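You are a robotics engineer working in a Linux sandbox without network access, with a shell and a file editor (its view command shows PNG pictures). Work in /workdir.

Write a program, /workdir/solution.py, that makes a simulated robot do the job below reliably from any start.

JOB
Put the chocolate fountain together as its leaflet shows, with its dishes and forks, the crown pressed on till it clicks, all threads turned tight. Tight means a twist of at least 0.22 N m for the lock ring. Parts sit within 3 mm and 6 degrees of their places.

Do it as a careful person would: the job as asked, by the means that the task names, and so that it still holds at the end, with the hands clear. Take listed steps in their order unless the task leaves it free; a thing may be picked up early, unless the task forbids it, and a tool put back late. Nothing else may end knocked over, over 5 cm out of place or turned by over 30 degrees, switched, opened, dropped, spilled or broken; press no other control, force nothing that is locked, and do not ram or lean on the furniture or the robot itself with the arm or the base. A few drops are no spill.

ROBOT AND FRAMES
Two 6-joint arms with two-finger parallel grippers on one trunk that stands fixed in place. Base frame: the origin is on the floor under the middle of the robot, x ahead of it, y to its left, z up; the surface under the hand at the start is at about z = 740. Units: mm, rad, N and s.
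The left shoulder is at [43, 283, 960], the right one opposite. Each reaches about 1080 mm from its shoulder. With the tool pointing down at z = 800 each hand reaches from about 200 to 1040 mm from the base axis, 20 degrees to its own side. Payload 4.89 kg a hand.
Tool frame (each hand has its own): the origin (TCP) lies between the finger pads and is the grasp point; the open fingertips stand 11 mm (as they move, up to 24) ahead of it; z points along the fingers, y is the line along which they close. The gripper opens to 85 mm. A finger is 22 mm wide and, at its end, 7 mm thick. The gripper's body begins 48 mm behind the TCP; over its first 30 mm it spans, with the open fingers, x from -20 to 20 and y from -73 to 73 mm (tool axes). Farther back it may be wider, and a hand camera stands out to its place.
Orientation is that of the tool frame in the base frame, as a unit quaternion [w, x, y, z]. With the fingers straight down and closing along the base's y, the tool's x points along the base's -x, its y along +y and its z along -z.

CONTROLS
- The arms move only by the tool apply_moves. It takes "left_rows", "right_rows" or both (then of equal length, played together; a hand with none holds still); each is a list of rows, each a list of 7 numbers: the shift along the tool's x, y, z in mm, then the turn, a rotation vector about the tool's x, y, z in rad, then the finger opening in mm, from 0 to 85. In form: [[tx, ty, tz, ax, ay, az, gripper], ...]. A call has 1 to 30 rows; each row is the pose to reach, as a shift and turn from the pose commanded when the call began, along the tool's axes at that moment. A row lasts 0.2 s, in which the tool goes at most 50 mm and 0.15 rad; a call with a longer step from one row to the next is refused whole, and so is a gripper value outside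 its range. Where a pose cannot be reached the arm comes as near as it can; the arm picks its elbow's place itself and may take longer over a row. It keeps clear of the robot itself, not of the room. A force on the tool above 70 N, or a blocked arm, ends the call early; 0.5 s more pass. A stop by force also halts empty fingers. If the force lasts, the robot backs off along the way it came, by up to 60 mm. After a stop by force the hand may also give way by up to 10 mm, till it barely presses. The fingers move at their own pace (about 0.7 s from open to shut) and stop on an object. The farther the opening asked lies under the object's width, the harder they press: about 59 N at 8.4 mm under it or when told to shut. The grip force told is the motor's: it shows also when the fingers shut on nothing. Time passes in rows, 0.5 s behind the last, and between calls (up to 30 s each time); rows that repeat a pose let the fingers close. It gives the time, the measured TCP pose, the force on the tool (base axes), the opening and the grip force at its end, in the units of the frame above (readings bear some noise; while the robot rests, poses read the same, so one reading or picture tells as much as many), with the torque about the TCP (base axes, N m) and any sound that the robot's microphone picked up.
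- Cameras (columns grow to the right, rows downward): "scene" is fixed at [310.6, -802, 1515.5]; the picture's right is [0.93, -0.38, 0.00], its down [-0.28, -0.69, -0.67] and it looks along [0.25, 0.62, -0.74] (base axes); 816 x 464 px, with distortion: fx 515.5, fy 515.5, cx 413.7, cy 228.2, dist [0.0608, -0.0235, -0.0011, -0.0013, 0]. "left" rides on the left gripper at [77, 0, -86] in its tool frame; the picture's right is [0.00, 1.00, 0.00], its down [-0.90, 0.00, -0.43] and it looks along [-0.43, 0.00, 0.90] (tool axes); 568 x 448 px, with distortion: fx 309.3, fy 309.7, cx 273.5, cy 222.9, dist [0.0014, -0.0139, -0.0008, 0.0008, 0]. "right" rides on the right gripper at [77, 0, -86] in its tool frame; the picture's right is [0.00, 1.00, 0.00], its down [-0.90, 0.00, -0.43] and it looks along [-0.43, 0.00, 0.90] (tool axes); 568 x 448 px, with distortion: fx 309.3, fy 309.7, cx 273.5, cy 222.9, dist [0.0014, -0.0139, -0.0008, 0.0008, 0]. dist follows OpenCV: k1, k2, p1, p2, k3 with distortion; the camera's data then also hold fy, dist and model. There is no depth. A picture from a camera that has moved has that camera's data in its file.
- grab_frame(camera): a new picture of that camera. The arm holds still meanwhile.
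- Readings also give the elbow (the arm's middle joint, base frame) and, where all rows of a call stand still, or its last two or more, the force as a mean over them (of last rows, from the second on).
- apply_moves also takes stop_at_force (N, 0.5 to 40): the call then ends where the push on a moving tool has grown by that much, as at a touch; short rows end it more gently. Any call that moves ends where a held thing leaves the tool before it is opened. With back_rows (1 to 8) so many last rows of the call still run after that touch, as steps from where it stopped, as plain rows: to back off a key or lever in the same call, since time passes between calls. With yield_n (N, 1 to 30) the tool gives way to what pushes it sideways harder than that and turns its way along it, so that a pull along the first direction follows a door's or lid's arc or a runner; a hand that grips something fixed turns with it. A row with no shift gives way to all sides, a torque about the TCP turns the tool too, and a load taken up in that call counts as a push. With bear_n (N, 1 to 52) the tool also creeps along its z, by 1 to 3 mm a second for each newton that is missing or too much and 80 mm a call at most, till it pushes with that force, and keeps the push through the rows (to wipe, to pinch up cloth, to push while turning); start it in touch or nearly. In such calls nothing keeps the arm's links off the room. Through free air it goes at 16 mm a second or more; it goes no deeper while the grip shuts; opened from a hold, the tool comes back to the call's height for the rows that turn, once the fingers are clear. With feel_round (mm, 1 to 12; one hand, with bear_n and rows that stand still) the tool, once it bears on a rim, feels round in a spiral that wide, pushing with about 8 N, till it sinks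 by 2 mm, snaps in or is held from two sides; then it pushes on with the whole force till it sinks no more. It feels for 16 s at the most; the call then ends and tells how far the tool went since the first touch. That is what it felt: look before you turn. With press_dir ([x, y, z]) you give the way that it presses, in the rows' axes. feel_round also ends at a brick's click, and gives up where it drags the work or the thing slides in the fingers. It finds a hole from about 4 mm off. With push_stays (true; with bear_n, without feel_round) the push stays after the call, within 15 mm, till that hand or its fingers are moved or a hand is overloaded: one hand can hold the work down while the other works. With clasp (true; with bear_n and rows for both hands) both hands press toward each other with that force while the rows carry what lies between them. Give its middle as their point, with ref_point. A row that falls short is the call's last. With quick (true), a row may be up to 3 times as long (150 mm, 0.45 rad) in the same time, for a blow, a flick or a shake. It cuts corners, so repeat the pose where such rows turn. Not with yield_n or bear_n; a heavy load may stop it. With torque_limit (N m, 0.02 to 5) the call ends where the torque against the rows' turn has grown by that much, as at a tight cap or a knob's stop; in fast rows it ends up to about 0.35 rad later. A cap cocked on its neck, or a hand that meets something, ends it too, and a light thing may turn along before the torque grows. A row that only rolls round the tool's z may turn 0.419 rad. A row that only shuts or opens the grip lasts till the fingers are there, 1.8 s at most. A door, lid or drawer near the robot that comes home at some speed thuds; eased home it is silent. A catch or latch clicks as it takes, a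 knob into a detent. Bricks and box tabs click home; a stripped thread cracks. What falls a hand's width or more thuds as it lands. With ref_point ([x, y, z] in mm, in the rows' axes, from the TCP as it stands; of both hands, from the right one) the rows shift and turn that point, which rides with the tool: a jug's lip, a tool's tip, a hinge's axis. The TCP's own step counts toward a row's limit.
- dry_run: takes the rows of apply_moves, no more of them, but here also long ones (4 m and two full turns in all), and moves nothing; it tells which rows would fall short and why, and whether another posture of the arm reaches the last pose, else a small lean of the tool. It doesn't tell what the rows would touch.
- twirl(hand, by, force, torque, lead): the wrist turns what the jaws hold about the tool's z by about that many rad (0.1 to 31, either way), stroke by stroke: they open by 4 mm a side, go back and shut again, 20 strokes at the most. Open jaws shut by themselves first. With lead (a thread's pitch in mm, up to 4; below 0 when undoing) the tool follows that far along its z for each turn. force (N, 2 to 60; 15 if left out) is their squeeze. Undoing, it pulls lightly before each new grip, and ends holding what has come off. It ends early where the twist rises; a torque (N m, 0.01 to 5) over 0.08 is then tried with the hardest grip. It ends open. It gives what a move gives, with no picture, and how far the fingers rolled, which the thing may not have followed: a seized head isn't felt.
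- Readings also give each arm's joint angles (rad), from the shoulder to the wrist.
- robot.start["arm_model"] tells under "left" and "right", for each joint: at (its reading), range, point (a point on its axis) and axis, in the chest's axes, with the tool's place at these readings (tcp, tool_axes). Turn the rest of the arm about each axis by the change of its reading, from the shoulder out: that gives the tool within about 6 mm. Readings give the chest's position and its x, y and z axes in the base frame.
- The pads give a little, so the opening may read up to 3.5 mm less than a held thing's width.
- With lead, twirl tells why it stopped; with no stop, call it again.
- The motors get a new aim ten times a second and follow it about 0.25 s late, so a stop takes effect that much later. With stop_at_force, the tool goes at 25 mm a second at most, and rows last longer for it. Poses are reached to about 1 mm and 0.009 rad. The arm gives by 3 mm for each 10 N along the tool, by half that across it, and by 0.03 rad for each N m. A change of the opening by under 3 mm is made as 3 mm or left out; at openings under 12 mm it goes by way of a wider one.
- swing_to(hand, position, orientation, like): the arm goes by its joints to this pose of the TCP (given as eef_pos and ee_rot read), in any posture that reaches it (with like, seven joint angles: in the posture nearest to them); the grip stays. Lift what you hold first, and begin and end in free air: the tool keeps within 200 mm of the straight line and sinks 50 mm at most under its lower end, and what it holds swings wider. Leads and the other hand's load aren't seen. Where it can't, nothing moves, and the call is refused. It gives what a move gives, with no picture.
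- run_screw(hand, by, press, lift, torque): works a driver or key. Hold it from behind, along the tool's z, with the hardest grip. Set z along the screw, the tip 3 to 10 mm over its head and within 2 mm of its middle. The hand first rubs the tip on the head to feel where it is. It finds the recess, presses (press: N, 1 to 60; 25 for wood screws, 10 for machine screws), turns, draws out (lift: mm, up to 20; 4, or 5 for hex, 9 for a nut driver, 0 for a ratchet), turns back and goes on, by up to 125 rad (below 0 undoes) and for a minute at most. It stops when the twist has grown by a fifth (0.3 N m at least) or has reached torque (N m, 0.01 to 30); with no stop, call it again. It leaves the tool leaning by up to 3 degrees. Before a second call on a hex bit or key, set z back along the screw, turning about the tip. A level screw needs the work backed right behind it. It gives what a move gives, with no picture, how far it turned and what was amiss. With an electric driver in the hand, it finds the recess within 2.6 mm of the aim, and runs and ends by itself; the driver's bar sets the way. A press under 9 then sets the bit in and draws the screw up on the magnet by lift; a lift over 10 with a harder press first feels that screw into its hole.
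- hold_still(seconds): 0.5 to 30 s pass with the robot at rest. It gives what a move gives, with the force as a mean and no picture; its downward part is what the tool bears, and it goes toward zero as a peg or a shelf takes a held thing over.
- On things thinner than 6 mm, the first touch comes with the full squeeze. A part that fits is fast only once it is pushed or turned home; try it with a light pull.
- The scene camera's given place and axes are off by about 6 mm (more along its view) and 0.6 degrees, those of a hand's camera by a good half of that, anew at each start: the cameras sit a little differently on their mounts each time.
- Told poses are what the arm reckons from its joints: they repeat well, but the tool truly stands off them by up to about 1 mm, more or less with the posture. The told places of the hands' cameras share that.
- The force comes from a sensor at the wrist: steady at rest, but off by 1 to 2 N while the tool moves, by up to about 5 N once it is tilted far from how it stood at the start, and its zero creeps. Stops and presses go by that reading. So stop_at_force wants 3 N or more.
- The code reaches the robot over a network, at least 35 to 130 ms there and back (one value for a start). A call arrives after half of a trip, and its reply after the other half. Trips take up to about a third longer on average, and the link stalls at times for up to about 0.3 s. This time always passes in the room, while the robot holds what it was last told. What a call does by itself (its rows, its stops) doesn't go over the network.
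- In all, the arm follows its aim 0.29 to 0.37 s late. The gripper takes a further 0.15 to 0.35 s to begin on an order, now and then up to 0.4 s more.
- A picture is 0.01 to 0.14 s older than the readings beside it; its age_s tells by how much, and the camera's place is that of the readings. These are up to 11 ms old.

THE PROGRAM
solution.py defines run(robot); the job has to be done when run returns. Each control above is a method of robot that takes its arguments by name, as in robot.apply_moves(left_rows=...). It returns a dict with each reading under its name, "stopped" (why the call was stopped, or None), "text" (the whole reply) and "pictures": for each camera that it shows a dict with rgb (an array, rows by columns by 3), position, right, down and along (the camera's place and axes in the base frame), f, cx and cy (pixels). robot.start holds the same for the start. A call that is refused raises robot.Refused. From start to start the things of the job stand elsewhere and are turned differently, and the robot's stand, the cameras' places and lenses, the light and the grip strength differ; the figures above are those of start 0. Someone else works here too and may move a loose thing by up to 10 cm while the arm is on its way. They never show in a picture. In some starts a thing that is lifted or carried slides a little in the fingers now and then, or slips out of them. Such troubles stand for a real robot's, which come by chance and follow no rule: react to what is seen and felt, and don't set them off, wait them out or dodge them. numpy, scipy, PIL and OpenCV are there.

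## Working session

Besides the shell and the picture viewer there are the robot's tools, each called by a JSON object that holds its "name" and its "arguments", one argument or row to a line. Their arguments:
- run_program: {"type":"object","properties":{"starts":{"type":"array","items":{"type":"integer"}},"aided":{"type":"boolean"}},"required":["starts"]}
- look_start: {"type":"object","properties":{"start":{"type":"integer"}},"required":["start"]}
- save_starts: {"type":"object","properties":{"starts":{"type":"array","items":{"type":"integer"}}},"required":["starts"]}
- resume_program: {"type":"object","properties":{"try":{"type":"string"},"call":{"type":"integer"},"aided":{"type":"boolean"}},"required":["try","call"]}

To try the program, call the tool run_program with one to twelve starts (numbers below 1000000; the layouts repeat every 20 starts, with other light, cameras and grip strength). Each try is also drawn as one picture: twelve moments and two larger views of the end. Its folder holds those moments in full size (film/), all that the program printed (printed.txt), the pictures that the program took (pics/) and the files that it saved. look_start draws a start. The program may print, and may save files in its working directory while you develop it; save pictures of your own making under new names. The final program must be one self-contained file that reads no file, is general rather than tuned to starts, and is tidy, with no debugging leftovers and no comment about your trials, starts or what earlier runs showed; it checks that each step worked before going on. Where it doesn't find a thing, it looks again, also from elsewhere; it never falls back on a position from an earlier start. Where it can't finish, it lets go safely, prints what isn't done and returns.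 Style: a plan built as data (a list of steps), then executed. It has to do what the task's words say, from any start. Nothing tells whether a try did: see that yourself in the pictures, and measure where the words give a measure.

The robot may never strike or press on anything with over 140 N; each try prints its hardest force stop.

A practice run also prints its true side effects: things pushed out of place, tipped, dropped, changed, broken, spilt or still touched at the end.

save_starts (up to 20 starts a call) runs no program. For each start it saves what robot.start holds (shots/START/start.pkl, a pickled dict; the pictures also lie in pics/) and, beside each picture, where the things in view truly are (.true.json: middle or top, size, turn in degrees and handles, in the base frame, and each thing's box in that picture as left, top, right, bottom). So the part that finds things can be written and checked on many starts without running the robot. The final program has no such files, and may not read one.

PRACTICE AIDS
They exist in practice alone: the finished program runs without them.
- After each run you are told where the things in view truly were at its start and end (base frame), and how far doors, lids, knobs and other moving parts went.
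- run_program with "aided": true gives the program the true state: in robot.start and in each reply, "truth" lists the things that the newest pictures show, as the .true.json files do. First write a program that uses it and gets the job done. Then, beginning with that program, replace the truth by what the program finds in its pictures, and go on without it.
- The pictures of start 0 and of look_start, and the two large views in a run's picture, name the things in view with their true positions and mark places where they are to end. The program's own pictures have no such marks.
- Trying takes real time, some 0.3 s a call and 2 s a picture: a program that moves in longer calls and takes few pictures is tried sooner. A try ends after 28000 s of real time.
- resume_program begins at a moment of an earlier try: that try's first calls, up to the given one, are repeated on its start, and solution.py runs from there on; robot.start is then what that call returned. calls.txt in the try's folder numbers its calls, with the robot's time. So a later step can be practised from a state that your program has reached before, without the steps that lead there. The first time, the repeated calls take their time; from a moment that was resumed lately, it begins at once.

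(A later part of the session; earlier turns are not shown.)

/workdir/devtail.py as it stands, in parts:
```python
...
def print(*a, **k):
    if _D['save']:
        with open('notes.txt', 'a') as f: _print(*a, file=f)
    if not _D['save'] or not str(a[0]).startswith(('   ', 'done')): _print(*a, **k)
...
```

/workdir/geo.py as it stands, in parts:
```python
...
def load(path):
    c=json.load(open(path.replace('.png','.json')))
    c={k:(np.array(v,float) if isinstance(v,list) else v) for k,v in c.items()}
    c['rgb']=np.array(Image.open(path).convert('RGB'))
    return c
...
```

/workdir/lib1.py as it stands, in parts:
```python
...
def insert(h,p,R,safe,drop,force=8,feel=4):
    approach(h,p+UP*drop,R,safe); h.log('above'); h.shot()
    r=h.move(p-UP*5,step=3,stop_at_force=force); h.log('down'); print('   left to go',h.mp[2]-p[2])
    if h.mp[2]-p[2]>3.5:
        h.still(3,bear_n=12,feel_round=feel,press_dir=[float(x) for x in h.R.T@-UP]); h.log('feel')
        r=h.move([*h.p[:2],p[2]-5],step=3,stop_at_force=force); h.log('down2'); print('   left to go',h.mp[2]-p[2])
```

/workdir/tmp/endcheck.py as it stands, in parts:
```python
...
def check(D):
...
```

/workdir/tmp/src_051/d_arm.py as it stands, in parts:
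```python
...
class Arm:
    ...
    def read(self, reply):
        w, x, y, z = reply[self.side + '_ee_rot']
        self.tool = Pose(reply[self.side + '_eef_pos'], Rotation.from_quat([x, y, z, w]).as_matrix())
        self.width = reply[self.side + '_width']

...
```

View /workdir/runs/051_start400/film.png

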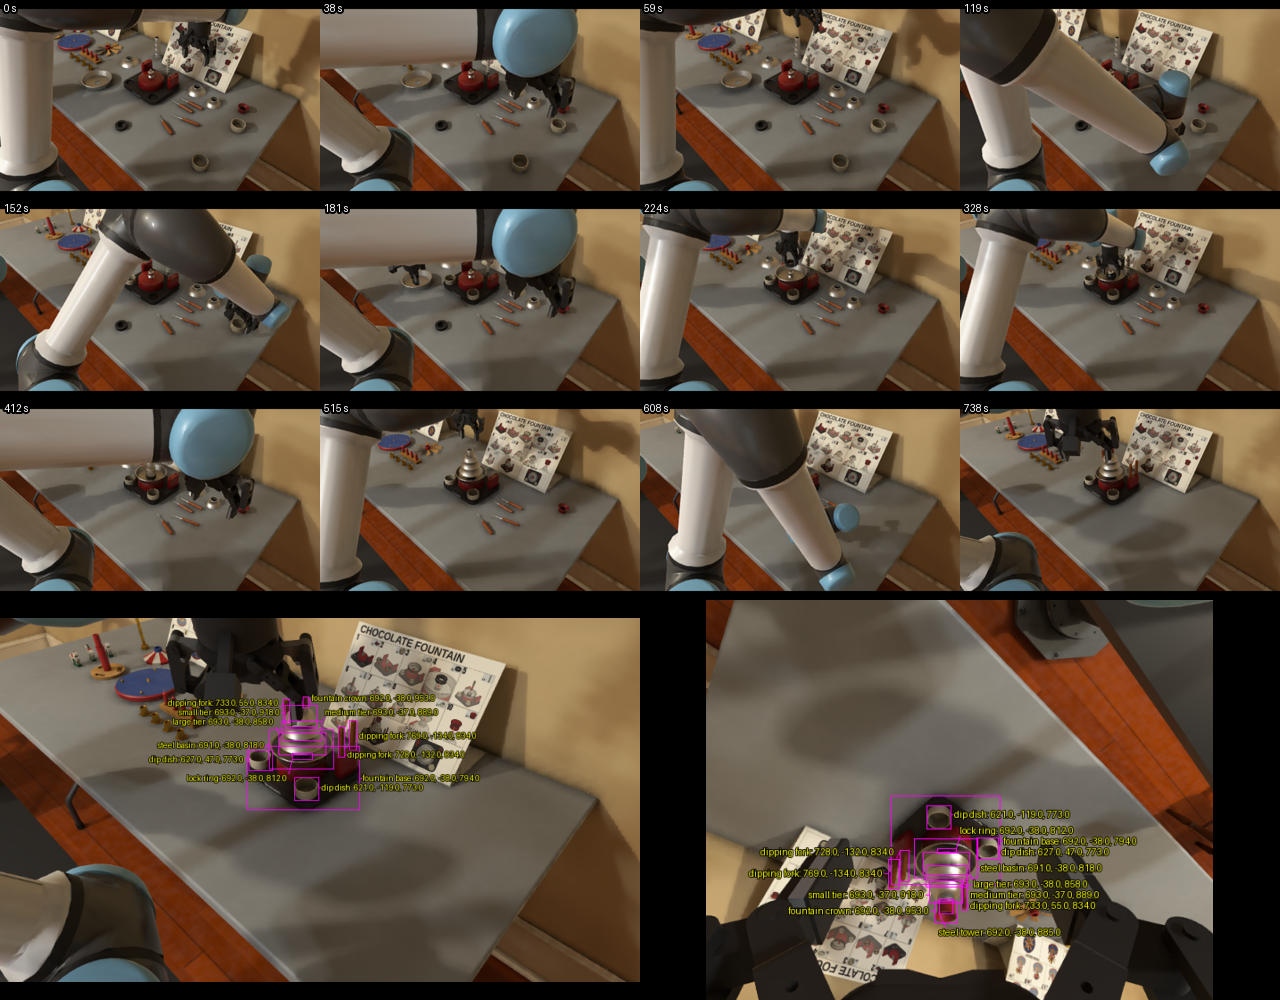

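```bash
cd /workdir && python3 - <<'E'
import sys; sys.path.insert(0,'tmp')
from endcheck import check
check({
400:((692,-38),-91,[(627,47),(621,-119)],[(733,55),(728,-132),(769,-134)]),
401:((614,-16),170,[(544,65),(707,38)],[(692,-111),(507,-79),(515,-36),(700,-69)]),
402:((662,-92),-179,[(579,-25),(744,-22)],[(756,-129),(757,-170),(568,-131),(569,-173)]),
403:((662,-27),2,[(747,-93),(581,-98)],[(565,50),(566,8),(754,14),(753,56)]),
404:((594,63),-177,[(507,127),(672,135)],[(690,30),(692,-12),(502,20),(504,-22)]),
405:((538,107),-2,[(452,42),(617,35)],[(634,140),(447,190),(635,182),(445,149)]),
406:((645,-91),-91,[(576,-173),(579,-7)],[(727,1),(685,2),(681,-186),(723,-187)]),
407:((723,-36),-92,[(658,49),(651,-115)],[(798,-133),(806,56),(764,57),(757,-131)]),
408:((733,-80),-90,[(665,-163),(665,3)],[(813,14),(770,14),(813,-174),(771,-174)]),
409:((546,-140),-86,[(473,-61),(484,-227)],[(590,-231),(578,-43),(632,-229),(620,-40)])})
E
ls runs/051_start400 runs/051_start400/film; ls runs/051_start400/pics | tail -6; ls runs/051_start405/pics | tail -3; grep -n -i "twirl\|torque\|snap" runs/051_start400/calls.txt | head
```

```text
400 dishes [1.  0.7] forks [0.6 1.1 0.5]
401 dishes [0.5 1.2] forks [0.8 0.7 1.3 0.6]
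402 dishes [0.8 0.8] forks [0.5 0.8 0.5 0.1]
403 dishes [0.6 0.3] forks [0.4 0.8 0.7 0.3]
404 dishes [0.7 1.3] forks [0.5 0.7 0.5 0.8]
405 dishes [0.4 1.1] forks [1.1 1.  1.  0.7]
406 dishes [0.7 0.8] forks [0.7 0.5 0.5 0.7]
407 dishes [0.7 1.3] forks [1.2 1.5 1.  0.5]
408 dishes [0.3 0.5] forks [0.4 0.7 0.4 0.4]
409 dishes [0.9 0.6] forks [0.3 0.8 0.5 1. ]
runs/051_start400:
calls.txt
film
film.png
pics
printed.txt
solution.py

runs/051_start400/film:
00_0s.png
01_38s.png
02_59s.png
03_119s.png
04_152s.png
05_181s.png
06_224s.png
07_328s.png
08_412s.png
09_515s.png
10_608s.png
11_738s.png
292_right.json
292_right.png
294_right.json
294_right.png
297_right.json
297_right.png
298_right.png
301_left.json
301_left.png
99:99 306.1 s twirl
100:100 327.6 s twirl
```

```bash
cd /workdir && ls runs/051_start400/pics/*.png | tail -8; ls runs/051_start405/pics/*.png | tail -4; python3 - <<'E'
from PIL import Image
import glob
f=sorted(glob.glob('runs/051_start400/pics/*.png'))[-5:]+sorted(glob.glob('runs/051_start405/pics/*.png'))[-1:]
im=Image.new('RGB',(568*3,448*2))
for i,p in enumerate(f): im.paste(Image.open(p).resize((568,448)),(568*(i%3),448*(i//3)))
im.save('tmp/m.png')
E
```

```text
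runs/051_start400/pics/272_right.png
runs/051_start400/pics/277_right.png
runs/051_start400/pics/280_right.png
runs/051_start400/pics/283_right.png
runs/051_start400/pics/287_right.png
runs/051_start400/pics/292_right.png
runs/051_start400/pics/294_right.png
runs/051_start400/pics/297_right.png
runs/051_start405/pics/290_right.png
runs/051_start405/pics/296_right.png
runs/051_start405/pics/298_right.png
runs/051_start405/pics/301_left.png
```

View /workdir/tmp/m.png

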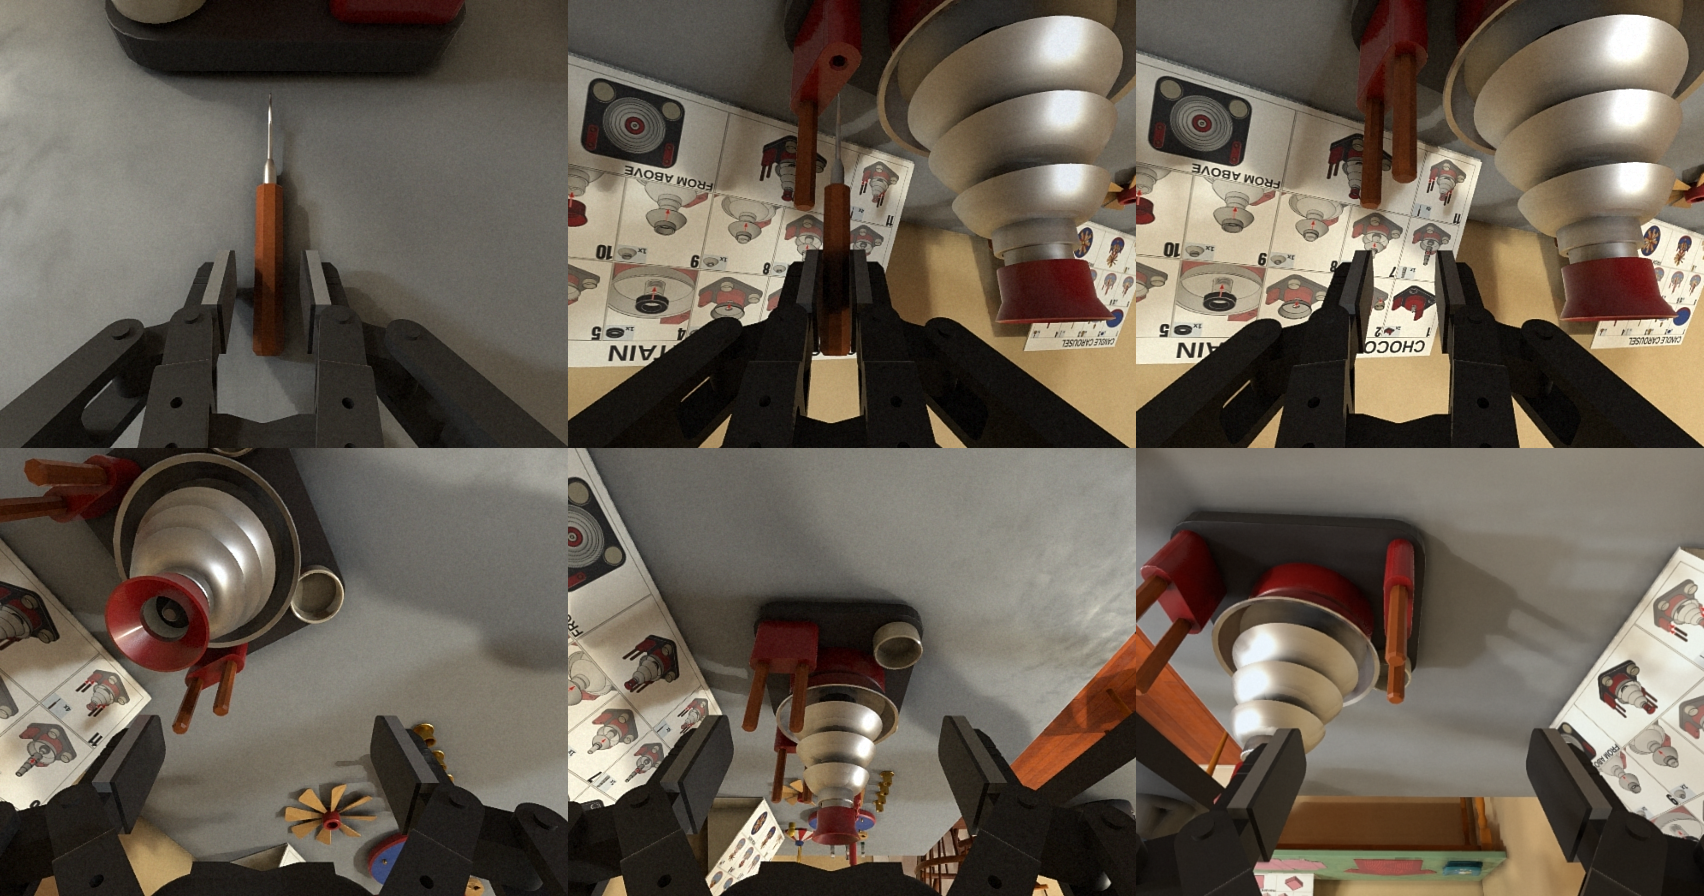

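```bash
cd /workdir && python3 - <<'E'
from PIL import Image
import glob,json,numpy as np
out=[]
for p in sorted(glob.glob('runs/051_start405/pics/*.png')):
    try: j=json.load(open(p[:-4]+'.json'))
    except Exception: continue
    pos=np.array(j['position']); d=np.linalg.norm(pos[:2]-[538,107])
    n=int(p.split('/')[-1][:3])
    if n>120 and d<110: out.append((p,pos.round(),round(d)))
for o in out: print(o)
f=[o[0] for o in out]
f=f[:3]+f[-3:]
im=Image.new('RGB',(568*3,448*2))
for i,p in enumerate(f): im.paste(Image.open(p).resize((568,448)),(568*(i%3),448*(i//3)))
im.save('tmp/m.png')
E
```

```text
('runs/051_start405/pics/129_right.png', array([530.,  29., 976.]), 78)
('runs/051_start405/pics/140_left.png', array([ 464.,  125., 1060.]), 76)
('runs/051_start405/pics/145_left.png', array([ 462.,  125., 1088.]), 78)
('runs/051_start405/pics/155_left.png', array([ 464.,  126., 1186.]), 76)
('runs/051_start405/pics/162_left.png', array([ 465.,  126., 1186.]), 75)
('runs/051_start405/pics/205_right.png', array([ 463.,   86., 1105.]), 78)
('runs/051_start405/pics/210_right.png', array([ 465.,   87., 1105.]), 76)
('runs/051_start405/pics/220_right.png', array([ 463.,  128., 1096.]), 77)
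('runs/051_start405/pics/225_right.png', array([ 464.,  127., 1107.]), 77)
('runs/051_start405/pics/227_right.png', array([ 474.,   64., 1114.]), 77)
('runs/051_start405/pics/298_right.png', array([ 562.,   33., 1096.]), 78)
```

View /workdir/tmp/m.png

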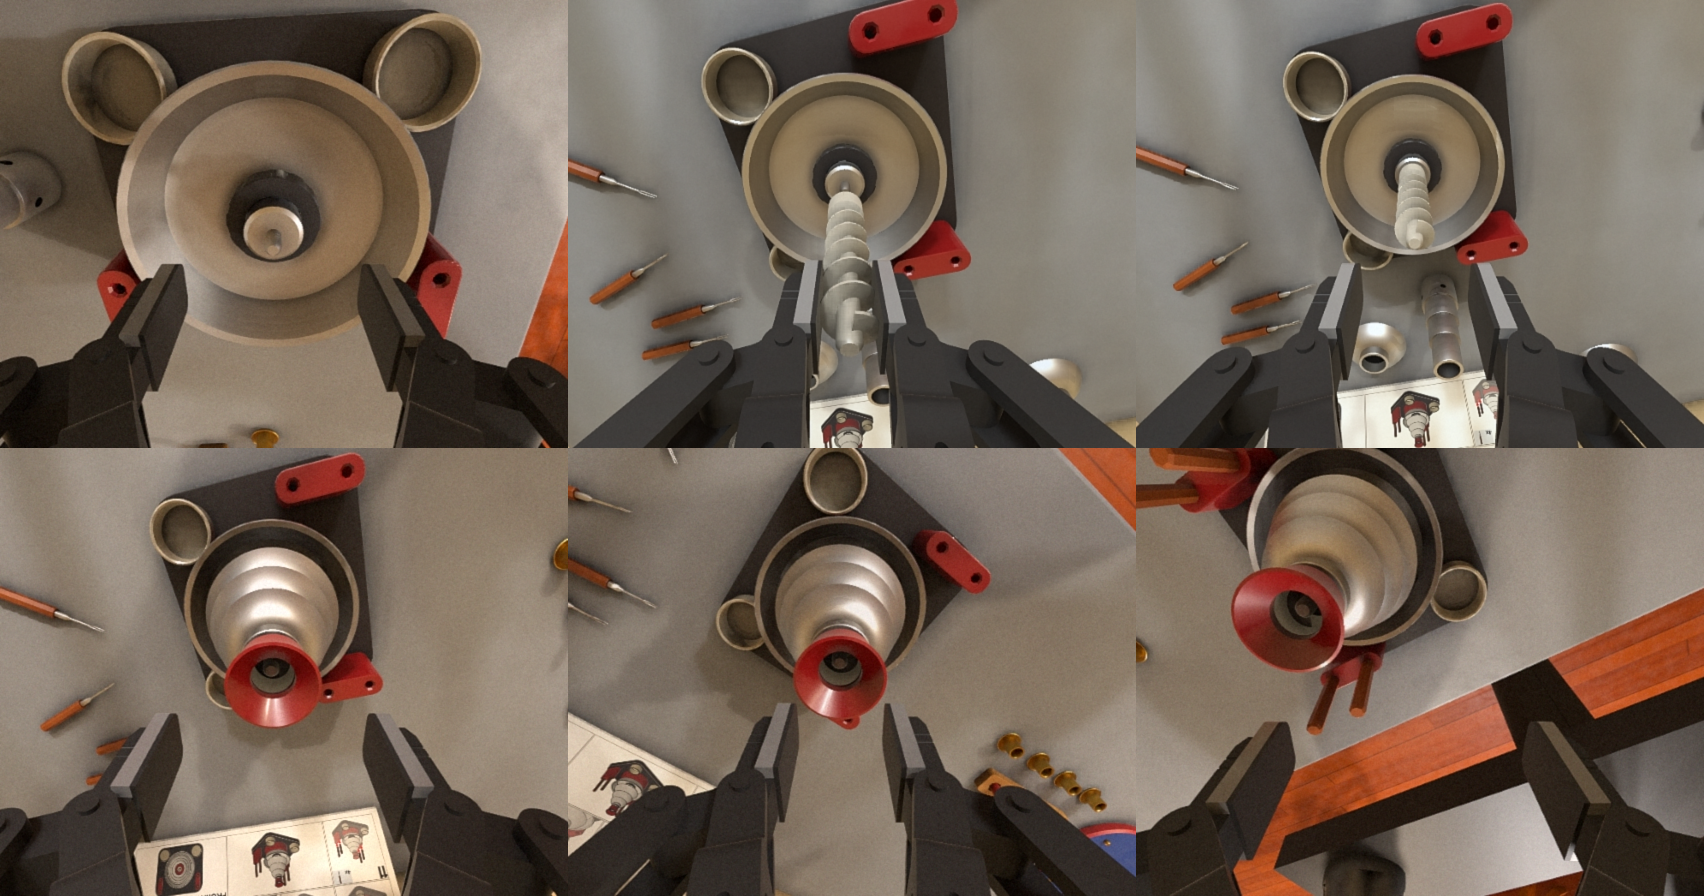

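{"name": "run_program", "arguments": {
  "starts": [410,411,412,413,414,415,416,417,418,419]
}}

```text
start 410: the program ran to its end; ended at 746 s after 262 calls; force stops 0; side effects: none; picture: runs/052_start410/film.png
truly, at the start (base frame, mm): fountain base middle [566.0, -103.0, 794.0], turned -89.0 degrees; dip dish middle [348.0, -206.0, 757.0], turned 18.0 degrees; dip dish middle [603.0, -481.0, 757.0], turned 175.0 degrees; steel basin middle [548.0, 113.0, 756.0], turned -87.0 degrees; plastic auger middle [671.0, 47.0, 797.0], turned -91.0 degrees; steel tower middle [724.0, -111.0, 806.0], turned -103.0 degrees; large tier middle [811.0, 108.0, 757.0], turned -21.0 degrees; medium tier middle [706.0, -317.0, 756.0], turned -81.0 degrees; small tier middle [708.0, -472.0, 755.0], turned -94.0 degrees; dipping fork middle [398.0, -343.0, 746.0], turned 165.0 degrees; dipping fork middle [504.0, -389.0, 746.0], turned 169.0 degrees; dipping fork middle [565.0, -365.0, 746.0], turned 179.0 degrees; dipping fork middle [612.0, -308.0, 746.0], turned -166.0 degrees; lock ring middle [498.0, -567.0, 747.0], turned 166.0 degrees; fountain crown middle [689.0, -608.0, 752.0], turned -41.0 degrees; short red candle middle [546.0, 266.0, 771.0], turned -90.0 degrees
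truly, at the end (base frame, mm): fountain base middle [566.0, -103.0, 794.0], turned -89.0 degrees; dip dish middle [500.0, -187.0, 773.0], turned 48.0 degrees; dip dish middle [496.0, -22.0, 773.0], turned 160.0 degrees; steel basin middle [565.0, -103.0, 818.0], turned -90.0 degrees; plastic auger middle [566.0, -103.0, 891.0], turned -92.0 degrees; steel tower middle [566.0, -103.0, 885.0], turned -103.0 degrees; large tier middle [567.0, -103.0, 858.0], turned -21.0 degrees; medium tier middle [566.0, -103.0, 889.0], turned -81.0 degrees; small tier middle [566.0, -103.0, 918.0], turned -93.0 degrees; dipping fork middle [606.0, -197.0, 834.0], turned 28.0 degrees; dipping fork middle [648.0, -196.0, 834.0], turned 32.0 degrees; dipping fork middle [601.0, -8.0, 834.0], turned -32.0 degrees; dipping fork middle [644.0, -7.0, 834.0], turned -32.0 degrees; fountain crown middle [566.0, -103.0, 953.0], turned -41.0 degrees
done: find the base and the parts
done: dish 1 into its well
done: dish 2 into its well
done: basin over the boss
done: lock ring onto the boss
done: lock ring turned tight
done: auger onto the drive pin
done: tower over the auger
done: large tier onto the tower
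done: medium tier onto the tower
done: small tier onto the tower
done: crown onto the tower
done: crown pressed till it clicks
done: fork 1 into its holder
done: fork 2 into its holder
done: fork 3 into its holder
done: fork 4 into its holder
done: all looked over
done: hands clear

start 411: the program ran to its end; ended at 724 s after 259 calls; force stops 0; side effects: none; picture: runs/052_start411/film.png
truly, at the start (base frame, mm): fountain base middle [601.0, -105.0, 794.0], turned -178.0 degrees; dip dish middle [750.0, -604.0, 757.0], turned 176.0 degrees; dip dish middle [474.0, -341.0, 757.0], turned -161.0 degrees; steel basin middle [604.0, 137.0, 756.0], turned -110.0 degrees; plastic auger middle [800.0, 17.0, 797.0], turned -104.0 degrees; steel tower middle [803.0, -128.0, 806.0], turned -119.0 degrees; large tier middle [803.0, 156.0, 757.0], turned 109.0 degrees; medium tier middle [801.0, -270.0, 756.0], turned -84.0 degrees; small tier middle [548.0, -548.0, 755.0], turned 140.0 degrees; dipping fork middle [547.0, -320.0, 746.0], turned 178.0 degrees; dipping fork middle [615.0, -327.0, 746.0], turned -175.0 degrees; dipping fork middle [661.0, -330.0, 746.0], turned -179.0 degrees; dipping fork middle [720.0, -340.0, 746.0], turned 177.0 degrees; lock ring middle [768.0, -475.0, 747.0], turned -17.0 degrees; fountain crown middle [865.0, -471.0, 752.0], turned -33.0 degrees; candle cup middle [578.0, 283.0, 753.0], turned 0.0 degrees
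truly, at the end (base frame, mm): fountain base middle [600.0, -105.0, 794.0], turned -178.0 degrees; dip dish middle [515.0, -40.0, 773.0], turned 176.0 degrees; dip dish middle [682.0, -34.0, 773.0], turned -86.0 degrees; steel basin middle [600.0, -104.0, 818.0], turned -89.0 degrees; plastic auger middle [600.0, -105.0, 891.0], turned -104.0 degrees; steel tower middle [600.0, -105.0, 885.0], turned -119.0 degrees; large tier middle [600.0, -105.0, 858.0], turned 93.0 degrees; medium tier middle [601.0, -105.0, 889.0], turned -84.0 degrees; small tier middle [601.0, -105.0, 918.0], turned 140.0 degrees; dipping fork middle [697.0, -182.0, 834.0], turned 42.0 degrees; dipping fork middle [508.0, -188.0, 834.0], turned -12.0 degrees; dipping fork middle [507.0, -145.0, 834.0], turned -30.0 degrees; dipping fork middle [696.0, -140.0, 834.0], turned -109.0 degrees; fountain crown middle [600.0, -105.0, 953.0], turned -32.0 degrees
done: find the base and the parts
done: dish 1 into its well
done: dish 2 into its well
done: basin over the boss
done: lock ring onto the boss
done: lock ring turned tight
done: auger onto the drive pin
done: tower over the auger
done: large tier onto the tower
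done: medium tier onto the tower
done: small tier onto the tower
done: crown onto the tower
done: crown pressed till it clicks
done: fork 1 into its holder
done: fork 2 into its holder
done: fork 3 into its holder
done: fork 4 into its holder
done: all looked over
done: hands clear

start 412: the program ran to its end; ended at 750 s after 263 calls; force stops 0; side effects: none; picture: runs/052_start412/film.png
truly, at the start (base frame, mm): fountain base middle [688.0, 32.0, 794.0], turned -80.0 degrees; dip dish middle [634.0, -479.0, 757.0], turned 97.0 degrees; dip dish middle [701.0, -393.0, 757.0], turned 25.0 degrees; steel basin middle [720.0, 272.0, 756.0], turned -89.0 degrees; plastic auger middle [856.0, 191.0, 797.0], turned -87.0 degrees; steel tower middle [844.0, 254.0, 806.0], turned -106.0 degrees; large tier middle [964.0, 271.0, 757.0], turned -21.0 degrees; medium tier middle [812.0, -413.0, 756.0], turned -16.0 degrees; small tier middle [876.0, -8.0, 755.0], turned 78.0 degrees; dipping fork middle [627.0, -250.0, 746.0], turned 172.0 degrees; dipping fork middle [669.0, -244.0, 746.0], turned -179.0 degrees; dipping fork middle [845.0, -141.0, 746.0], turned 175.0 degrees; dipping fork middle [731.0, -232.0, 746.0], turned 165.0 degrees; lock ring middle [557.0, -157.0, 747.0], turned -129.0 degrees; fountain crown middle [972.0, -367.0, 752.0], turned -158.0 degrees; candle cup middle [628.0, 383.0, 753.0], turned 0.0 degrees
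truly, at the end (base frame, mm): fountain base middle [687.0, 32.0, 794.0], turned -80.0 degrees; dip dish middle [635.0, -63.0, 773.0], turned -158.0 degrees; dip dish middle [606.0, 101.0, 773.0], turned 11.0 degrees; steel basin middle [687.0, 32.0, 818.0], turned -90.0 degrees; plastic auger middle [688.0, 32.0, 891.0], turned -87.0 degrees; steel tower middle [688.0, 32.0, 885.0], turned -121.0 degrees; large tier middle [688.0, 31.0, 858.0], turned -22.0 degrees; medium tier middle [688.0, 32.0, 889.0], turned 30.0 degrees; small tier middle [688.0, 31.0, 918.0], turned 78.0 degrees; dipping fork middle [708.0, 132.0, 834.0], turned -25.0 degrees; dipping fork middle [783.0, -47.0, 834.0], turned 29.0 degrees; dipping fork middle [749.0, 139.0, 834.0], turned -22.0 degrees; dipping fork middle [741.0, -54.0, 834.0], turned 43.0 degrees; lock ring middle [687.0, 32.0, 812.0], turned -137.0 degrees; fountain crown middle [688.0, 32.0, 953.0], turned -158.0 degrees
done: find the base and the parts
done: dish 1 into its well
done: dish 2 into its well
done: basin over the boss
done: lock ring onto the boss
done: lock ring turned tight
done: auger onto the drive pin
done: tower over the auger
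  the large tier is not where it was
done: large tier onto the tower
done: medium tier onto the tower
done: small tier onto the tower
done: crown onto the tower
done: crown pressed till it clicks
done: fork 1 into its holder
done: fork 2 into its holder
done: fork 3 into its holder
done: fork 4 into its holder
done: all looked over
done: hands clear

start 413: the program ran to its end; ended at 758 s after 265 calls; force stops 0; side effects: none; picture: runs/052_start413/film.png
truly, at the start (base frame, mm): fountain base middle [484.0, 77.0, 794.0], turned -16.0 degrees; dip dish middle [740.0, 13.0, 757.0], turned -174.0 degrees; dip dish middle [482.0, -369.0, 757.0], turned -72.0 degrees; steel basin middle [547.0, 313.0, 756.0], turned -89.0 degrees; plastic auger middle [678.0, 272.0, 797.0], turned -66.0 degrees; steel tower middle [671.0, 337.0, 806.0], turned -17.0 degrees; large tier middle [884.0, 292.0, 757.0], turned -7.0 degrees; medium tier middle [718.0, -179.0, 756.0], turned -177.0 degrees; small tier middle [719.0, -424.0, 755.0], turned -100.0 degrees; dipping fork middle [415.0, -153.0, 746.0], turned -173.0 degrees; dipping fork middle [539.0, -197.0, 746.0], turned -180.0 degrees; dipping fork middle [576.0, -161.0, 746.0], turned -173.0 degrees; dipping fork middle [620.0, -169.0, 746.0], turned -174.0 degrees; lock ring middle [616.0, -285.0, 747.0], turned -155.0 degrees; fountain crown middle [767.0, -319.0, 752.0], turned -26.0 degrees; short red candle middle [546.0, 466.0, 771.0], turned -90.0 degrees
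truly, at the end (base frame, mm): fountain base middle [483.0, 77.0, 794.0], turned -16.0 degrees; dip dish middle [545.0, -11.0, 773.0], turned -98.0 degrees; dip dish middle [386.0, 34.0, 773.0], turned -42.0 degrees; steel basin middle [483.0, 77.0, 818.0], turned -90.0 degrees; plastic auger middle [483.0, 77.0, 891.0], turned -66.0 degrees; steel tower middle [483.0, 77.0, 885.0], turned -17.0 degrees; large tier middle [484.0, 77.0, 858.0], turned -7.0 degrees; medium tier middle [483.0, 78.0, 889.0], turned -177.0 degrees; small tier middle [484.0, 77.0, 918.0], turned -103.0 degrees; dipping fork middle [403.0, 139.0, 834.0], turned 50.0 degrees; dipping fork middle [414.0, 180.0, 834.0], turned 44.0 degrees; dipping fork middle [584.0, 88.0, 834.0], turned 125.0 degrees; dipping fork middle [596.0, 129.0, 834.0], turned -55.0 degrees; lock ring middle [483.0, 77.0, 812.0], turned -149.0 degrees; fountain crown middle [483.0, 77.0, 953.0], turned -27.0 degrees
done: find the base and the parts
done: dish 1 into its well
done: dish 2 into its well
  the basin is not where it was
done: basin over the boss
done: lock ring onto the boss
done: lock ring turned tight
done: auger onto the drive pin
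done: tower over the auger
done: large tier onto the tower
done: medium tier onto the tower
done: small tier onto the tower
done: crown onto the tower
done: crown pressed till it clicks
done: fork 1 into its holder
done: fork 2 into its holder
done: fork 3 into its holder
done: fork 4 into its holder
done: all looked over
done: hands clear

start 414: the program ran to its end; ended at 851 s after 298 calls; force stops 0; side effects: none; picture: runs/052_start414/film.png
truly, at the start (base frame, mm): fountain base middle [651.0, 13.0, 794.0], turned -98.0 degrees; dip dish middle [804.0, -302.0, 757.0], turned -73.0 degrees; dip dish middle [586.0, -454.0, 757.0], turned -30.0 degrees; steel basin middle [601.0, 248.0, 756.0], turned -89.0 degrees; plastic auger middle [758.0, 231.0, 797.0], turned -52.0 degrees; steel tower middle [839.0, 211.0, 806.0], turned 39.0 degrees; large tier middle [866.0, 318.0, 757.0], turned -90.0 degrees; medium tier middle [402.0, -171.0, 756.0], turned 22.0 degrees; small tier middle [810.0, -186.0, 755.0], turned -16.0 degrees; dipping fork middle [524.0, -207.0, 746.0], turned 154.0 degrees; dipping fork middle [621.0, -215.0, 746.0], turned 167.0 degrees; dipping fork middle [679.0, -221.0, 746.0], turned 178.0 degrees; dipping fork middle [728.0, -217.0, 746.0], turned 169.0 degrees; lock ring middle [773.0, -410.0, 747.0], turned -80.0 degrees; fountain crown middle [908.0, -380.0, 752.0], turned -16.0 degrees; short red candle middle [646.0, 416.0, 771.0], turned -90.0 degrees
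truly, at the end (base frame, mm): fountain base middle [651.0, 13.0, 794.0], turned -98.0 degrees; dip dish middle [572.0, -59.0, 773.0], turned -43.0 degrees; dip dish middle [595.0, 104.0, 773.0], turned -60.0 degrees; steel basin middle [650.0, 13.0, 818.0], turned -90.0 degrees; plastic auger middle [651.0, 13.0, 891.0], turned -46.0 degrees; steel tower middle [651.0, 13.0, 885.0], turned 42.0 degrees; large tier middle [652.0, 13.0, 858.0], turned -74.0 degrees; medium tier middle [652.0, 13.0, 889.0], turned 112.0 degrees; small tier middle [651.0, 13.0, 918.0], turned -17.0 degrees; dipping fork middle [702.0, 101.0, 834.0], turned -42.0 degrees; dipping fork middle [743.0, 95.0, 834.0], turned -45.0 degrees; dipping fork middle [675.0, -86.0, 834.0], turned 27.0 degrees; dipping fork middle [716.0, -92.0, 834.0], turned 18.0 degrees; lock ring middle [651.0, 13.0, 812.0], turned -78.0 degrees; fountain crown middle [651.0, 13.0, 953.0], turned -16.0 degrees
done: find the base and the parts
done: dish 1 into its well
done: dish 2 into its well
done: basin over the boss
done: lock ring onto the boss
done: lock ring turned tight
  the auger does not go onto its seat
done: auger onto the drive pin
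done: tower over the auger
done: large tier onto the tower
done: medium tier onto the tower
done: small tier onto the tower
done: crown onto the tower
done: crown pressed till it clicks
done: fork 1 into its holder
done: fork 2 into its holder
done: fork 3 into its holder
done: fork 4 into its holder
done: all looked over
done: hands clear

start 415: the program ran to its end; ended at 786 s after 268 calls; force stops 0; side effects: none; picture: runs/052_start415/film.png
truly, at the start (base frame, mm): fountain base middle [455.0, 20.0, 794.0], turned 5.0 degrees; dip dish middle [458.0, -427.0, 757.0], turned -178.0 degrees; dip dish middle [629.0, -365.0, 757.0], turned 89.0 degrees; steel basin middle [528.0, 256.0, 756.0], turned -15.0 degrees; plastic auger middle [732.0, 190.0, 797.0], turned -61.0 degrees; steel tower middle [716.0, -7.0, 806.0], turned -44.0 degrees; large tier middle [840.0, 289.0, 757.0], turned 68.0 degrees; medium tier middle [710.0, -177.0, 756.0], turned -102.0 degrees; small tier middle [717.0, -294.0, 755.0], turned -89.0 degrees; dipping fork middle [466.0, -232.0, 746.0], turned -177.0 degrees; dipping fork middle [521.0, -242.0, 746.0], turned 179.0 degrees; dipping fork middle [576.0, -189.0, 746.0], turned -178.0 degrees; dipping fork middle [616.0, -197.0, 746.0], turned -172.0 degrees; lock ring middle [557.0, -455.0, 747.0], turned -135.0 degrees; fountain crown middle [907.0, -325.0, 752.0], turned -89.0 degrees; short red candle middle [546.0, 416.0, 771.0], turned -90.0 degrees
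truly, at the end (base frame, mm): fountain base middle [455.0, 20.0, 794.0], turned 4.0 degrees; dip dish middle [543.0, -42.0, 773.0], turned 151.0 degrees; dip dish middle [377.0, -55.0, 773.0], turned 149.0 degrees; steel basin middle [455.0, 20.0, 818.0], turned 0.0 degrees; plastic auger middle [455.0, 20.0, 891.0], turned -61.0 degrees; steel tower middle [455.0, 20.0, 885.0], turned -44.0 degrees; large tier middle [456.0, 20.0, 858.0], turned 69.0 degrees; medium tier middle [456.0, 20.0, 889.0], turned -75.0 degrees; small tier middle [456.0, 20.0, 918.0], turned -89.0 degrees; dipping fork middle [358.0, 50.0, 834.0], turned 62.0 degrees; dipping fork middle [355.0, 92.0, 834.0], turned 58.0 degrees; dipping fork middle [546.0, 65.0, 834.0], turned 121.0 degrees; dipping fork middle [543.0, 107.0, 834.0], turned -54.0 degrees; fountain crown middle [455.0, 20.0, 953.0], turned -90.0 degrees
done: find the base and the parts
done: dish 1 into its well
done: dish 2 into its well
done: basin over the boss
done: lock ring onto the boss
done: lock ring turned tight
done: auger onto the drive pin
done: tower over the auger
done: large tier onto the tower
  the medium tier is not where it was
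done: medium tier onto the tower
done: small tier onto the tower
done: crown onto the tower
done: crown pressed till it clicks
done: fork 1 into its holder
done: fork 2 into its holder
done: fork 3 into its holder
done: fork 4 into its holder
done: all looked over
done: hands clear

start 416: the program ran to its end; ended at 733 s after 260 calls; force stops 0; side effects: none; picture: runs/052_start416/film.png
truly, at the start (base frame, mm): fountain base middle [541.0, -75.0, 794.0], turned -92.0 degrees; dip dish middle [448.0, -425.0, 757.0], turned 79.0 degrees; dip dish middle [341.0, -173.0, 757.0], turned 143.0 degrees; steel basin middle [617.0, 175.0, 756.0], turned -96.0 degrees; plastic auger middle [735.0, 42.0, 797.0], turned -69.0 degrees; steel tower middle [740.0, -54.0, 806.0], turned 39.0 degrees; large tier middle [846.0, 188.0, 757.0], turned -88.0 degrees; medium tier middle [719.0, -307.0, 756.0], turned -86.0 degrees; small tier middle [656.0, -568.0, 755.0], turned 57.0 degrees; dipping fork middle [429.0, -309.0, 746.0], turned -162.0 degrees; dipping fork middle [496.0, -304.0, 746.0], turned 164.0 degrees; dipping fork middle [577.0, -285.0, 746.0], turned -172.0 degrees; dipping fork middle [631.0, -321.0, 746.0], turned 170.0 degrees; lock ring middle [616.0, -460.0, 747.0], turned 54.0 degrees; fountain crown middle [715.0, -430.0, 752.0], turned 119.0 degrees; short red candle middle [546.0, 316.0, 771.0], turned -90.0 degrees
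truly, at the end (base frame, mm): fountain base middle [541.0, -75.0, 794.0], turned -92.0 degrees; dip dish middle [476.0, 9.0, 773.0], turned 63.0 degrees; dip dish middle [471.0, -156.0, 773.0], turned 159.0 degrees; steel basin middle [541.0, -75.0, 818.0], turned -90.0 degrees; plastic auger middle [541.0, -75.0, 891.0], turned -66.0 degrees; steel tower middle [541.0, -75.0, 885.0], turned 40.0 degrees; large tier middle [541.0, -75.0, 858.0], turned -132.0 degrees; medium tier middle [541.0, -75.0, 889.0], turned -55.0 degrees; small tier middle [541.0, -75.0, 918.0], turned 58.0 degrees; dipping fork middle [576.0, -171.0, 834.0], turned 32.0 degrees; dipping fork middle [618.0, -172.0, 834.0], turned 28.0 degrees; dipping fork middle [582.0, 18.0, 834.0], turned -38.0 degrees; dipping fork middle [624.0, 16.0, 834.0], turned -42.0 degrees; lock ring middle [541.0, -75.0, 812.0], turned 65.0 degrees; fountain crown middle [541.0, -75.0, 953.0], turned 121.0 degrees
done: find the base and the parts
done: dish 1 into its well
done: dish 2 into its well
done: basin over the boss
done: lock ring onto the boss
done: lock ring turned tight
done: auger onto the drive pin
done: tower over the auger
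done: large tier onto the tower
done: medium tier onto the tower
done: small tier onto the tower
done: crown onto the tower
done: crown pressed till it clicks
done: fork 1 into its holder
done: fork 2 into its holder
done: fork 3 into its holder
done: fork 4 into its holder
done: all looked over
done: hands clear

start 417: the program ran to its end; ended at 805 s after 280 calls; force stops 0; side effects: none; picture: runs/052_start417/film.png
truly, at the start (base frame, mm): fountain base middle [457.0, 12.0, 794.0], turned -96.0 degrees; dip dish middle [610.0, -479.0, 757.0], turned 155.0 degrees; dip dish middle [435.0, -376.0, 757.0], turned -105.0 degrees; steel basin middle [603.0, 278.0, 756.0], turned -101.0 degrees; plastic auger middle [655.0, 86.0, 797.0], turned -70.0 degrees; steel tower middle [716.0, -51.0, 806.0], turned 177.0 degrees; large tier middle [848.0, 262.0, 757.0], turned -17.0 degrees; medium tier middle [738.0, -182.0, 756.0], turned -91.0 degrees; small tier middle [690.0, -293.0, 755.0], turned -98.0 degrees; dipping fork middle [391.0, -209.0, 746.0], turned 160.0 degrees; dipping fork middle [462.0, -221.0, 746.0], turned 178.0 degrees; dipping fork middle [498.0, -222.0, 746.0], turned -179.0 degrees; dipping fork middle [577.0, -254.0, 746.0], turned 168.0 degrees; lock ring middle [823.0, -377.0, 747.0], turned 42.0 degrees; fountain crown middle [766.0, -463.0, 752.0], turned -102.0 degrees; short red candle middle [546.0, 416.0, 771.0], turned -90.0 degrees
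truly, at the end (base frame, mm): fountain base middle [457.0, 11.0, 794.0], turned -96.0 degrees; dip dish middle [398.0, 101.0, 773.0], turned 155.0 degrees; dip dish middle [381.0, -64.0, 773.0], turned -60.0 degrees; steel basin middle [456.0, 11.0, 818.0], turned -98.0 degrees; plastic auger middle [457.0, 12.0, 891.0], turned -70.0 degrees; steel tower middle [457.0, 12.0, 885.0], turned 177.0 degrees; large tier middle [457.0, 12.0, 858.0], turned -17.0 degrees; medium tier middle [457.0, 12.0, 889.0], turned -76.0 degrees; small tier middle [457.0, 12.0, 918.0], turned -101.0 degrees; dipping fork middle [484.0, -86.0, 834.0], turned 23.0 degrees; dipping fork middle [526.0, -91.0, 834.0], turned 26.0 degrees; dipping fork middle [505.0, 101.0, 834.0], turned -61.0 degrees; dipping fork middle [546.0, 97.0, 834.0], turned -59.0 degrees; fountain crown middle [457.0, 12.0, 953.0], turned -101.0 degrees
done: find the base and the parts
done: dish 1 into its well
done: dish 2 into its well
done: basin over the boss
done: lock ring onto the boss
done: lock ring turned tight
done: auger onto the drive pin
done: tower over the auger
done: large tier onto the tower
done: medium tier onto the tower
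done: small tier onto the tower
done: crown onto the tower
done: crown pressed till it clicks
done: fork 1 into its holder
done: fork 2 into its holder
done: fork 3 into its holder
  the fork has to be set down and taken anew
done: fork 4 into its holder
done: all looked over
done: hands clear

start 418: the program ran to its end; ended at 761 s after 262 calls; force stops 0; side effects: none; picture: runs/052_start418/film.png
truly, at the start (base frame, mm): fountain base middle [618.0, 16.0, 794.0], turned -99.0 degrees; dip dish middle [536.0, -346.0, 757.0], turned 126.0 degrees; dip dish middle [555.0, -457.0, 757.0], turned 18.0 degrees; steel basin middle [539.0, 257.0, 756.0], turned 2.0 degrees; plastic auger middle [729.0, 222.0, 797.0], turned -59.0 degrees; steel tower middle [747.0, 308.0, 806.0], turned -165.0 degrees; large tier middle [857.0, 300.0, 757.0], turned 86.0 degrees; medium tier middle [744.0, -227.0, 756.0], turned -91.0 degrees; small tier middle [826.0, -347.0, 755.0], turned -60.0 degrees; dipping fork middle [473.0, -205.0, 746.0], turned 178.0 degrees; dipping fork middle [538.0, -209.0, 746.0], turned 161.0 degrees; dipping fork middle [606.0, -241.0, 746.0], turned -180.0 degrees; dipping fork middle [656.0, -248.0, 746.0], turned 171.0 degrees; lock ring middle [349.0, -156.0, 747.0], turned -158.0 degrees; fountain crown middle [720.0, -492.0, 752.0], turned 17.0 degrees; candle cup middle [528.0, 383.0, 753.0], turned 0.0 degrees
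truly, at the end (base frame, mm): fountain base middle [618.0, 16.0, 794.0], turned -99.0 degrees; dip dish middle [537.0, -55.0, 773.0], turned 157.0 degrees; dip dish middle [563.0, 109.0, 773.0], turned -6.0 degrees; steel basin middle [617.0, 16.0, 818.0], turned 4.0 degrees; plastic auger middle [617.0, 16.0, 891.0], turned -59.0 degrees; steel tower middle [618.0, 16.0, 885.0], turned -165.0 degrees; large tier middle [618.0, 16.0, 858.0], turned 86.0 degrees; medium tier middle [619.0, 16.0, 889.0], turned -76.0 degrees; small tier middle [618.0, 16.0, 918.0], turned -60.0 degrees; dipping fork middle [711.0, 96.0, 834.0], turned 114.0 degrees; dipping fork middle [681.0, -89.0, 834.0], turned 14.0 degrees; dipping fork middle [640.0, -83.0, 834.0], turned 20.0 degrees; lock ring middle [618.0, 16.0, 812.0], turned -168.0 degrees; fountain crown middle [618.0, 16.0, 953.0], turned 32.0 degrees
done: find the base and the parts
done: dish 1 into its well
done: dish 2 into its well
done: basin over the boss
done: lock ring onto the boss
done: lock ring turned tight
done: auger onto the drive pin
done: tower over the auger
done: large tier onto the tower
done: medium tier onto the tower
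done: small tier onto the tower
done: crown onto the tower
done: crown pressed till it clicks
done: fork 1 into its holder
done: fork 2 into its holder
done: fork 3 into its holder
done: fork 4 into its holder
done: all looked over
done: hands clear

start 419: the program ran to its end; ended at 779 s after 279 calls; force stops 0; side effects: none; picture: runs/052_start419/film.png
truly, at the start (base frame, mm): fountain base middle [650.0, 30.0, 794.0], turned -89.0 degrees; dip dish middle [452.0, -112.0, 757.0], turned -6.0 degrees; dip dish middle [504.0, -441.0, 757.0], turned -130.0 degrees; steel basin middle [671.0, 250.0, 756.0], turned -84.0 degrees; plastic auger middle [855.0, 105.0, 797.0], turned -128.0 degrees; steel tower middle [814.0, -11.0, 806.0], turned -132.0 degrees; large tier middle [923.0, 250.0, 757.0], turned 100.0 degrees; medium tier middle [811.0, -154.0, 756.0], turned -90.0 degrees; small tier middle [937.0, -462.0, 755.0], turned -129.0 degrees; dipping fork middle [542.0, -218.0, 746.0], turned -154.0 degrees; dipping fork middle [618.0, -176.0, 746.0], turned 167.0 degrees; dipping fork middle [677.0, -174.0, 746.0], turned 173.0 degrees; dipping fork middle [728.0, -206.0, 746.0], turned -172.0 degrees; lock ring middle [669.0, -502.0, 747.0], turned 118.0 degrees; fountain crown middle [793.0, -273.0, 752.0], turned -44.0 degrees; candle cup middle [578.0, 383.0, 753.0], turned 0.0 degrees
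truly, at the end (base frame, mm): fountain base middle [650.0, 30.0, 794.0], turned -90.0 degrees; dip dish middle [582.0, -53.0, 773.0], turned 9.0 degrees; dip dish middle [581.0, 112.0, 773.0], turned -145.0 degrees; steel basin middle [649.0, 30.0, 818.0], turned -80.0 degrees; plastic auger middle [650.0, 30.0, 891.0], turned -130.0 degrees; steel tower middle [649.0, 30.0, 885.0], turned -133.0 degrees; large tier middle [649.0, 30.0, 858.0], turned 100.0 degrees; medium tier middle [649.0, 29.0, 889.0], turned -90.0 degrees; small tier middle [649.0, 30.0, 918.0], turned -129.0 degrees; dipping fork middle [729.0, 124.0, 834.0], turned -20.0 degrees; dipping fork middle [688.0, -64.0, 834.0], turned 31.0 degrees; dipping fork middle [729.0, -64.0, 834.0], turned 22.0 degrees; dipping fork middle [687.0, 124.0, 834.0], turned -24.0 degrees; lock ring middle [650.0, 30.0, 812.0], turned -177.0 degrees; fountain crown middle [649.0, 30.0, 953.0], turned -44.0 degrees
  the base is not where it was seen
done: find the base and the parts
done: dish 1 into its well
done: dish 2 into its well
done: basin over the boss
done: lock ring onto the boss
done: lock ring turned tight
done: auger onto the drive pin
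done: tower over the auger
done: large tier onto the tower
done: medium tier onto the tower
done: small tier onto the tower
done: crown onto the tower
done: crown pressed till it clicks
done: fork 1 into its holder
done: fork 2 into its holder
done: fork 3 into its holder
done: fork 4 into its holder
done: all looked over
done: hands clear
```

```bash
cd /workdir && python3 - <<'E'
import sys; sys.path.insert(0,'tmp')
from endcheck import check
check({
410:((566,-103),-89,[(500,-187),(496,-22)],[(606,-197),(648,-196),(601,-8),(644,-7)]),
411:((600,-105),-178,[(515,-40),(682,-34)],[(697,-182),(508,-188),(507,-145),(696,-140)]),
412:((687,32),-80,[(635,-63),(606,101)],[(708,132),(783,-47),(749,139),(741,-54)]),
413:((483,77),-16,[(545,-11),(386,34)],[(403,139),(414,180),(584,88),(596,129)]),
414:((651,13),-98,[(572,-59),(595,104)],[(702,101),(743,95),(675,-86),(716,-92)]),
415:((455,20),4,[(543,-42),(377,-55)],[(358,50),(355,92),(546,65),(543,107)]),
416:((541,-75),-92,[(476,9),(471,-156)],[(576,-171),(618,-172),(582,18),(624,16)]),
417:((457,11),-96,[(398,101),(381,-64)],[(484,-86),(526,-91),(505,101),(546,97)]),
418:((618,16),-99,[(537,-55),(563,109)],[(711,96),(681,-89),(640,-83)]),
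419:((650,30),-90,[(582,-53),(581,112)],[(729,124),(688,-64),(729,-64),(687,124)])})
from PIL import Image, ImageDraw
import glob,json,numpy as np
def after_twirl(run):
    L=open(run+'/calls.txt').read().splitlines()
    last=max(i for i,l in enumerate(L) if 'twirl' in l)
    k=sum('grab_frame' in l for l in L[:last])
    P=[p for p in sorted(glob.glob(run+'/pics/*.png')) if not p.split('/')[-1].startswith('000')]
    return P,k,L[last-1:last+4]
f=[]
for s in (410,411,415,417):
    P,k,L=after_twirl(f'runs/052_start{s}'); print(s,len(P),k,L)
    f.append((s,P))
E
ls runs/052_start410/pics/*.png | tr '\n' ' ' | sed 's#runs/052_start410/pics/##g'; sed -n 85,112p runs/052_start410/calls.txt
```

```text
410 dishes [0.6 0.4] forks [0.9 0.8 0.9 0.3]
411 dishes [0.9 1.1] forks [0.9 0.5 0.6 1. ]
412 dishes [1.1 1.1] forks [0.9 1.  0.3 0.5]
413 dishes [0.3 1.3] forks [0.5 0.8 0.6 1. ]
414 dishes [0.5 0.9] forks [0.4 0.7 0.6 1. ]
415 dishes [0.5 0.8] forks [0.6 0.4 0.4 0.6]
416 dishes [1.2 0.6] forks [0.9 0.7 0.3 0.6]
417 dishes [0.4 0.7] forks [1.1 0.8 0.6 1. ]
418 dishes [0.4 1. ] forks [1.  1.1 0.5]
419 dishes [0.1 1.1] forks [0.8 0.2 1.2 0.8]
410 78 34 ['99 338.1 s twirl', '100 361.3 s twirl', '101 363.0 s apply_moves', '102 363.1 s grab_frame', '103 367.3 s apply_moves']
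411 78 34 ['99 322.9 s twirl', '100 344.6 s twirl', '101 346.3 s apply_moves', '102 346.4 s grab_frame', '103 350.7 s apply_moves']
415 80 33 ['97 328.4 s twirl', '98 351.4 s twirl', '99 353.2 s apply_moves', '100 353.3 s grab_frame', '101 359.6 s apply_moves']
417 85 37 ['105 366.4 s twirl', '106 389.5 s twirl', '107 391.1 s apply_moves', '108 391.2 s grab_frame', '109 395.7 s apply_moves']
000_left.png 000_right.png 000_scene.png 003_left.png 006_left.png 008_left.png 011_left.png 014_left.png 016_left.png 019_left.png 022_left.png 026_right.png 028_right.png 031_right.png 033_right.png 036_right.png 038_right.png 041_right.png 044_right.png 047_right.png 050_right.png 055_right.png 062_right.png 064_right.png 068_right.png 072_right.png 079_right.png 081_right.png 084_right.png 089_right.png 091_right.png 097_right.png 100_right.png 103_right.png 108_right.png 116_right.png 118_right.png 126_right.png 128_right.png 131_right.png 136_right.png 141_right.png 143_right.png 146_right.png 151_right.png 158_right.png 161_left.png 164_left.png 169_left.png 175_left.png 179_right.png 182_right.png 186_right.png 192_right.png 194_right.png 197_right.png 201_right.png 207_right.png 209_right.png 212_right.png 216_right.png 222_right.png 224_right.png 232_right.png 236_right.png 240_right.png 245_right.png 247_right.png 251_right.png 255_right.png 260_right.png 263_right.png 266_right.png 271_right.png 276_right.png 279_right.png 282_right.png 287_right.png 292_right.png 294_right.png 297_right.png 85 229.8 s apply_moves
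86 234.1 s apply_moves
87 234.2 s grab_frame
88 237.2 s apply_moves
89 239.7 s apply_moves
90 258.2 s apply_moves
91 259.3 s apply_moves
92 261.2 s apply_moves
93 263.1 s apply_moves
94 263.2 s grab_frame
95 265.6 s apply_moves
96 265.7 s grab_frame
97 267.8 s apply_moves
98 270.1 s apply_moves
99 338.1 s twirl
100 361.3 s twirl
101 363.0 s apply_moves
102 363.1 s grab_frame
103 367.3 s apply_moves
104 367.4 s grab_frame
105 370.2 s apply_moves
106 373.7 s apply_moves
107 373.9 s grab_frame
108 377.5 s apply_moves
109 379.4 s apply_moves
110 382.0 s apply_moves
111 382.1 s grab_frame
112 385.7 s apply_moves
```

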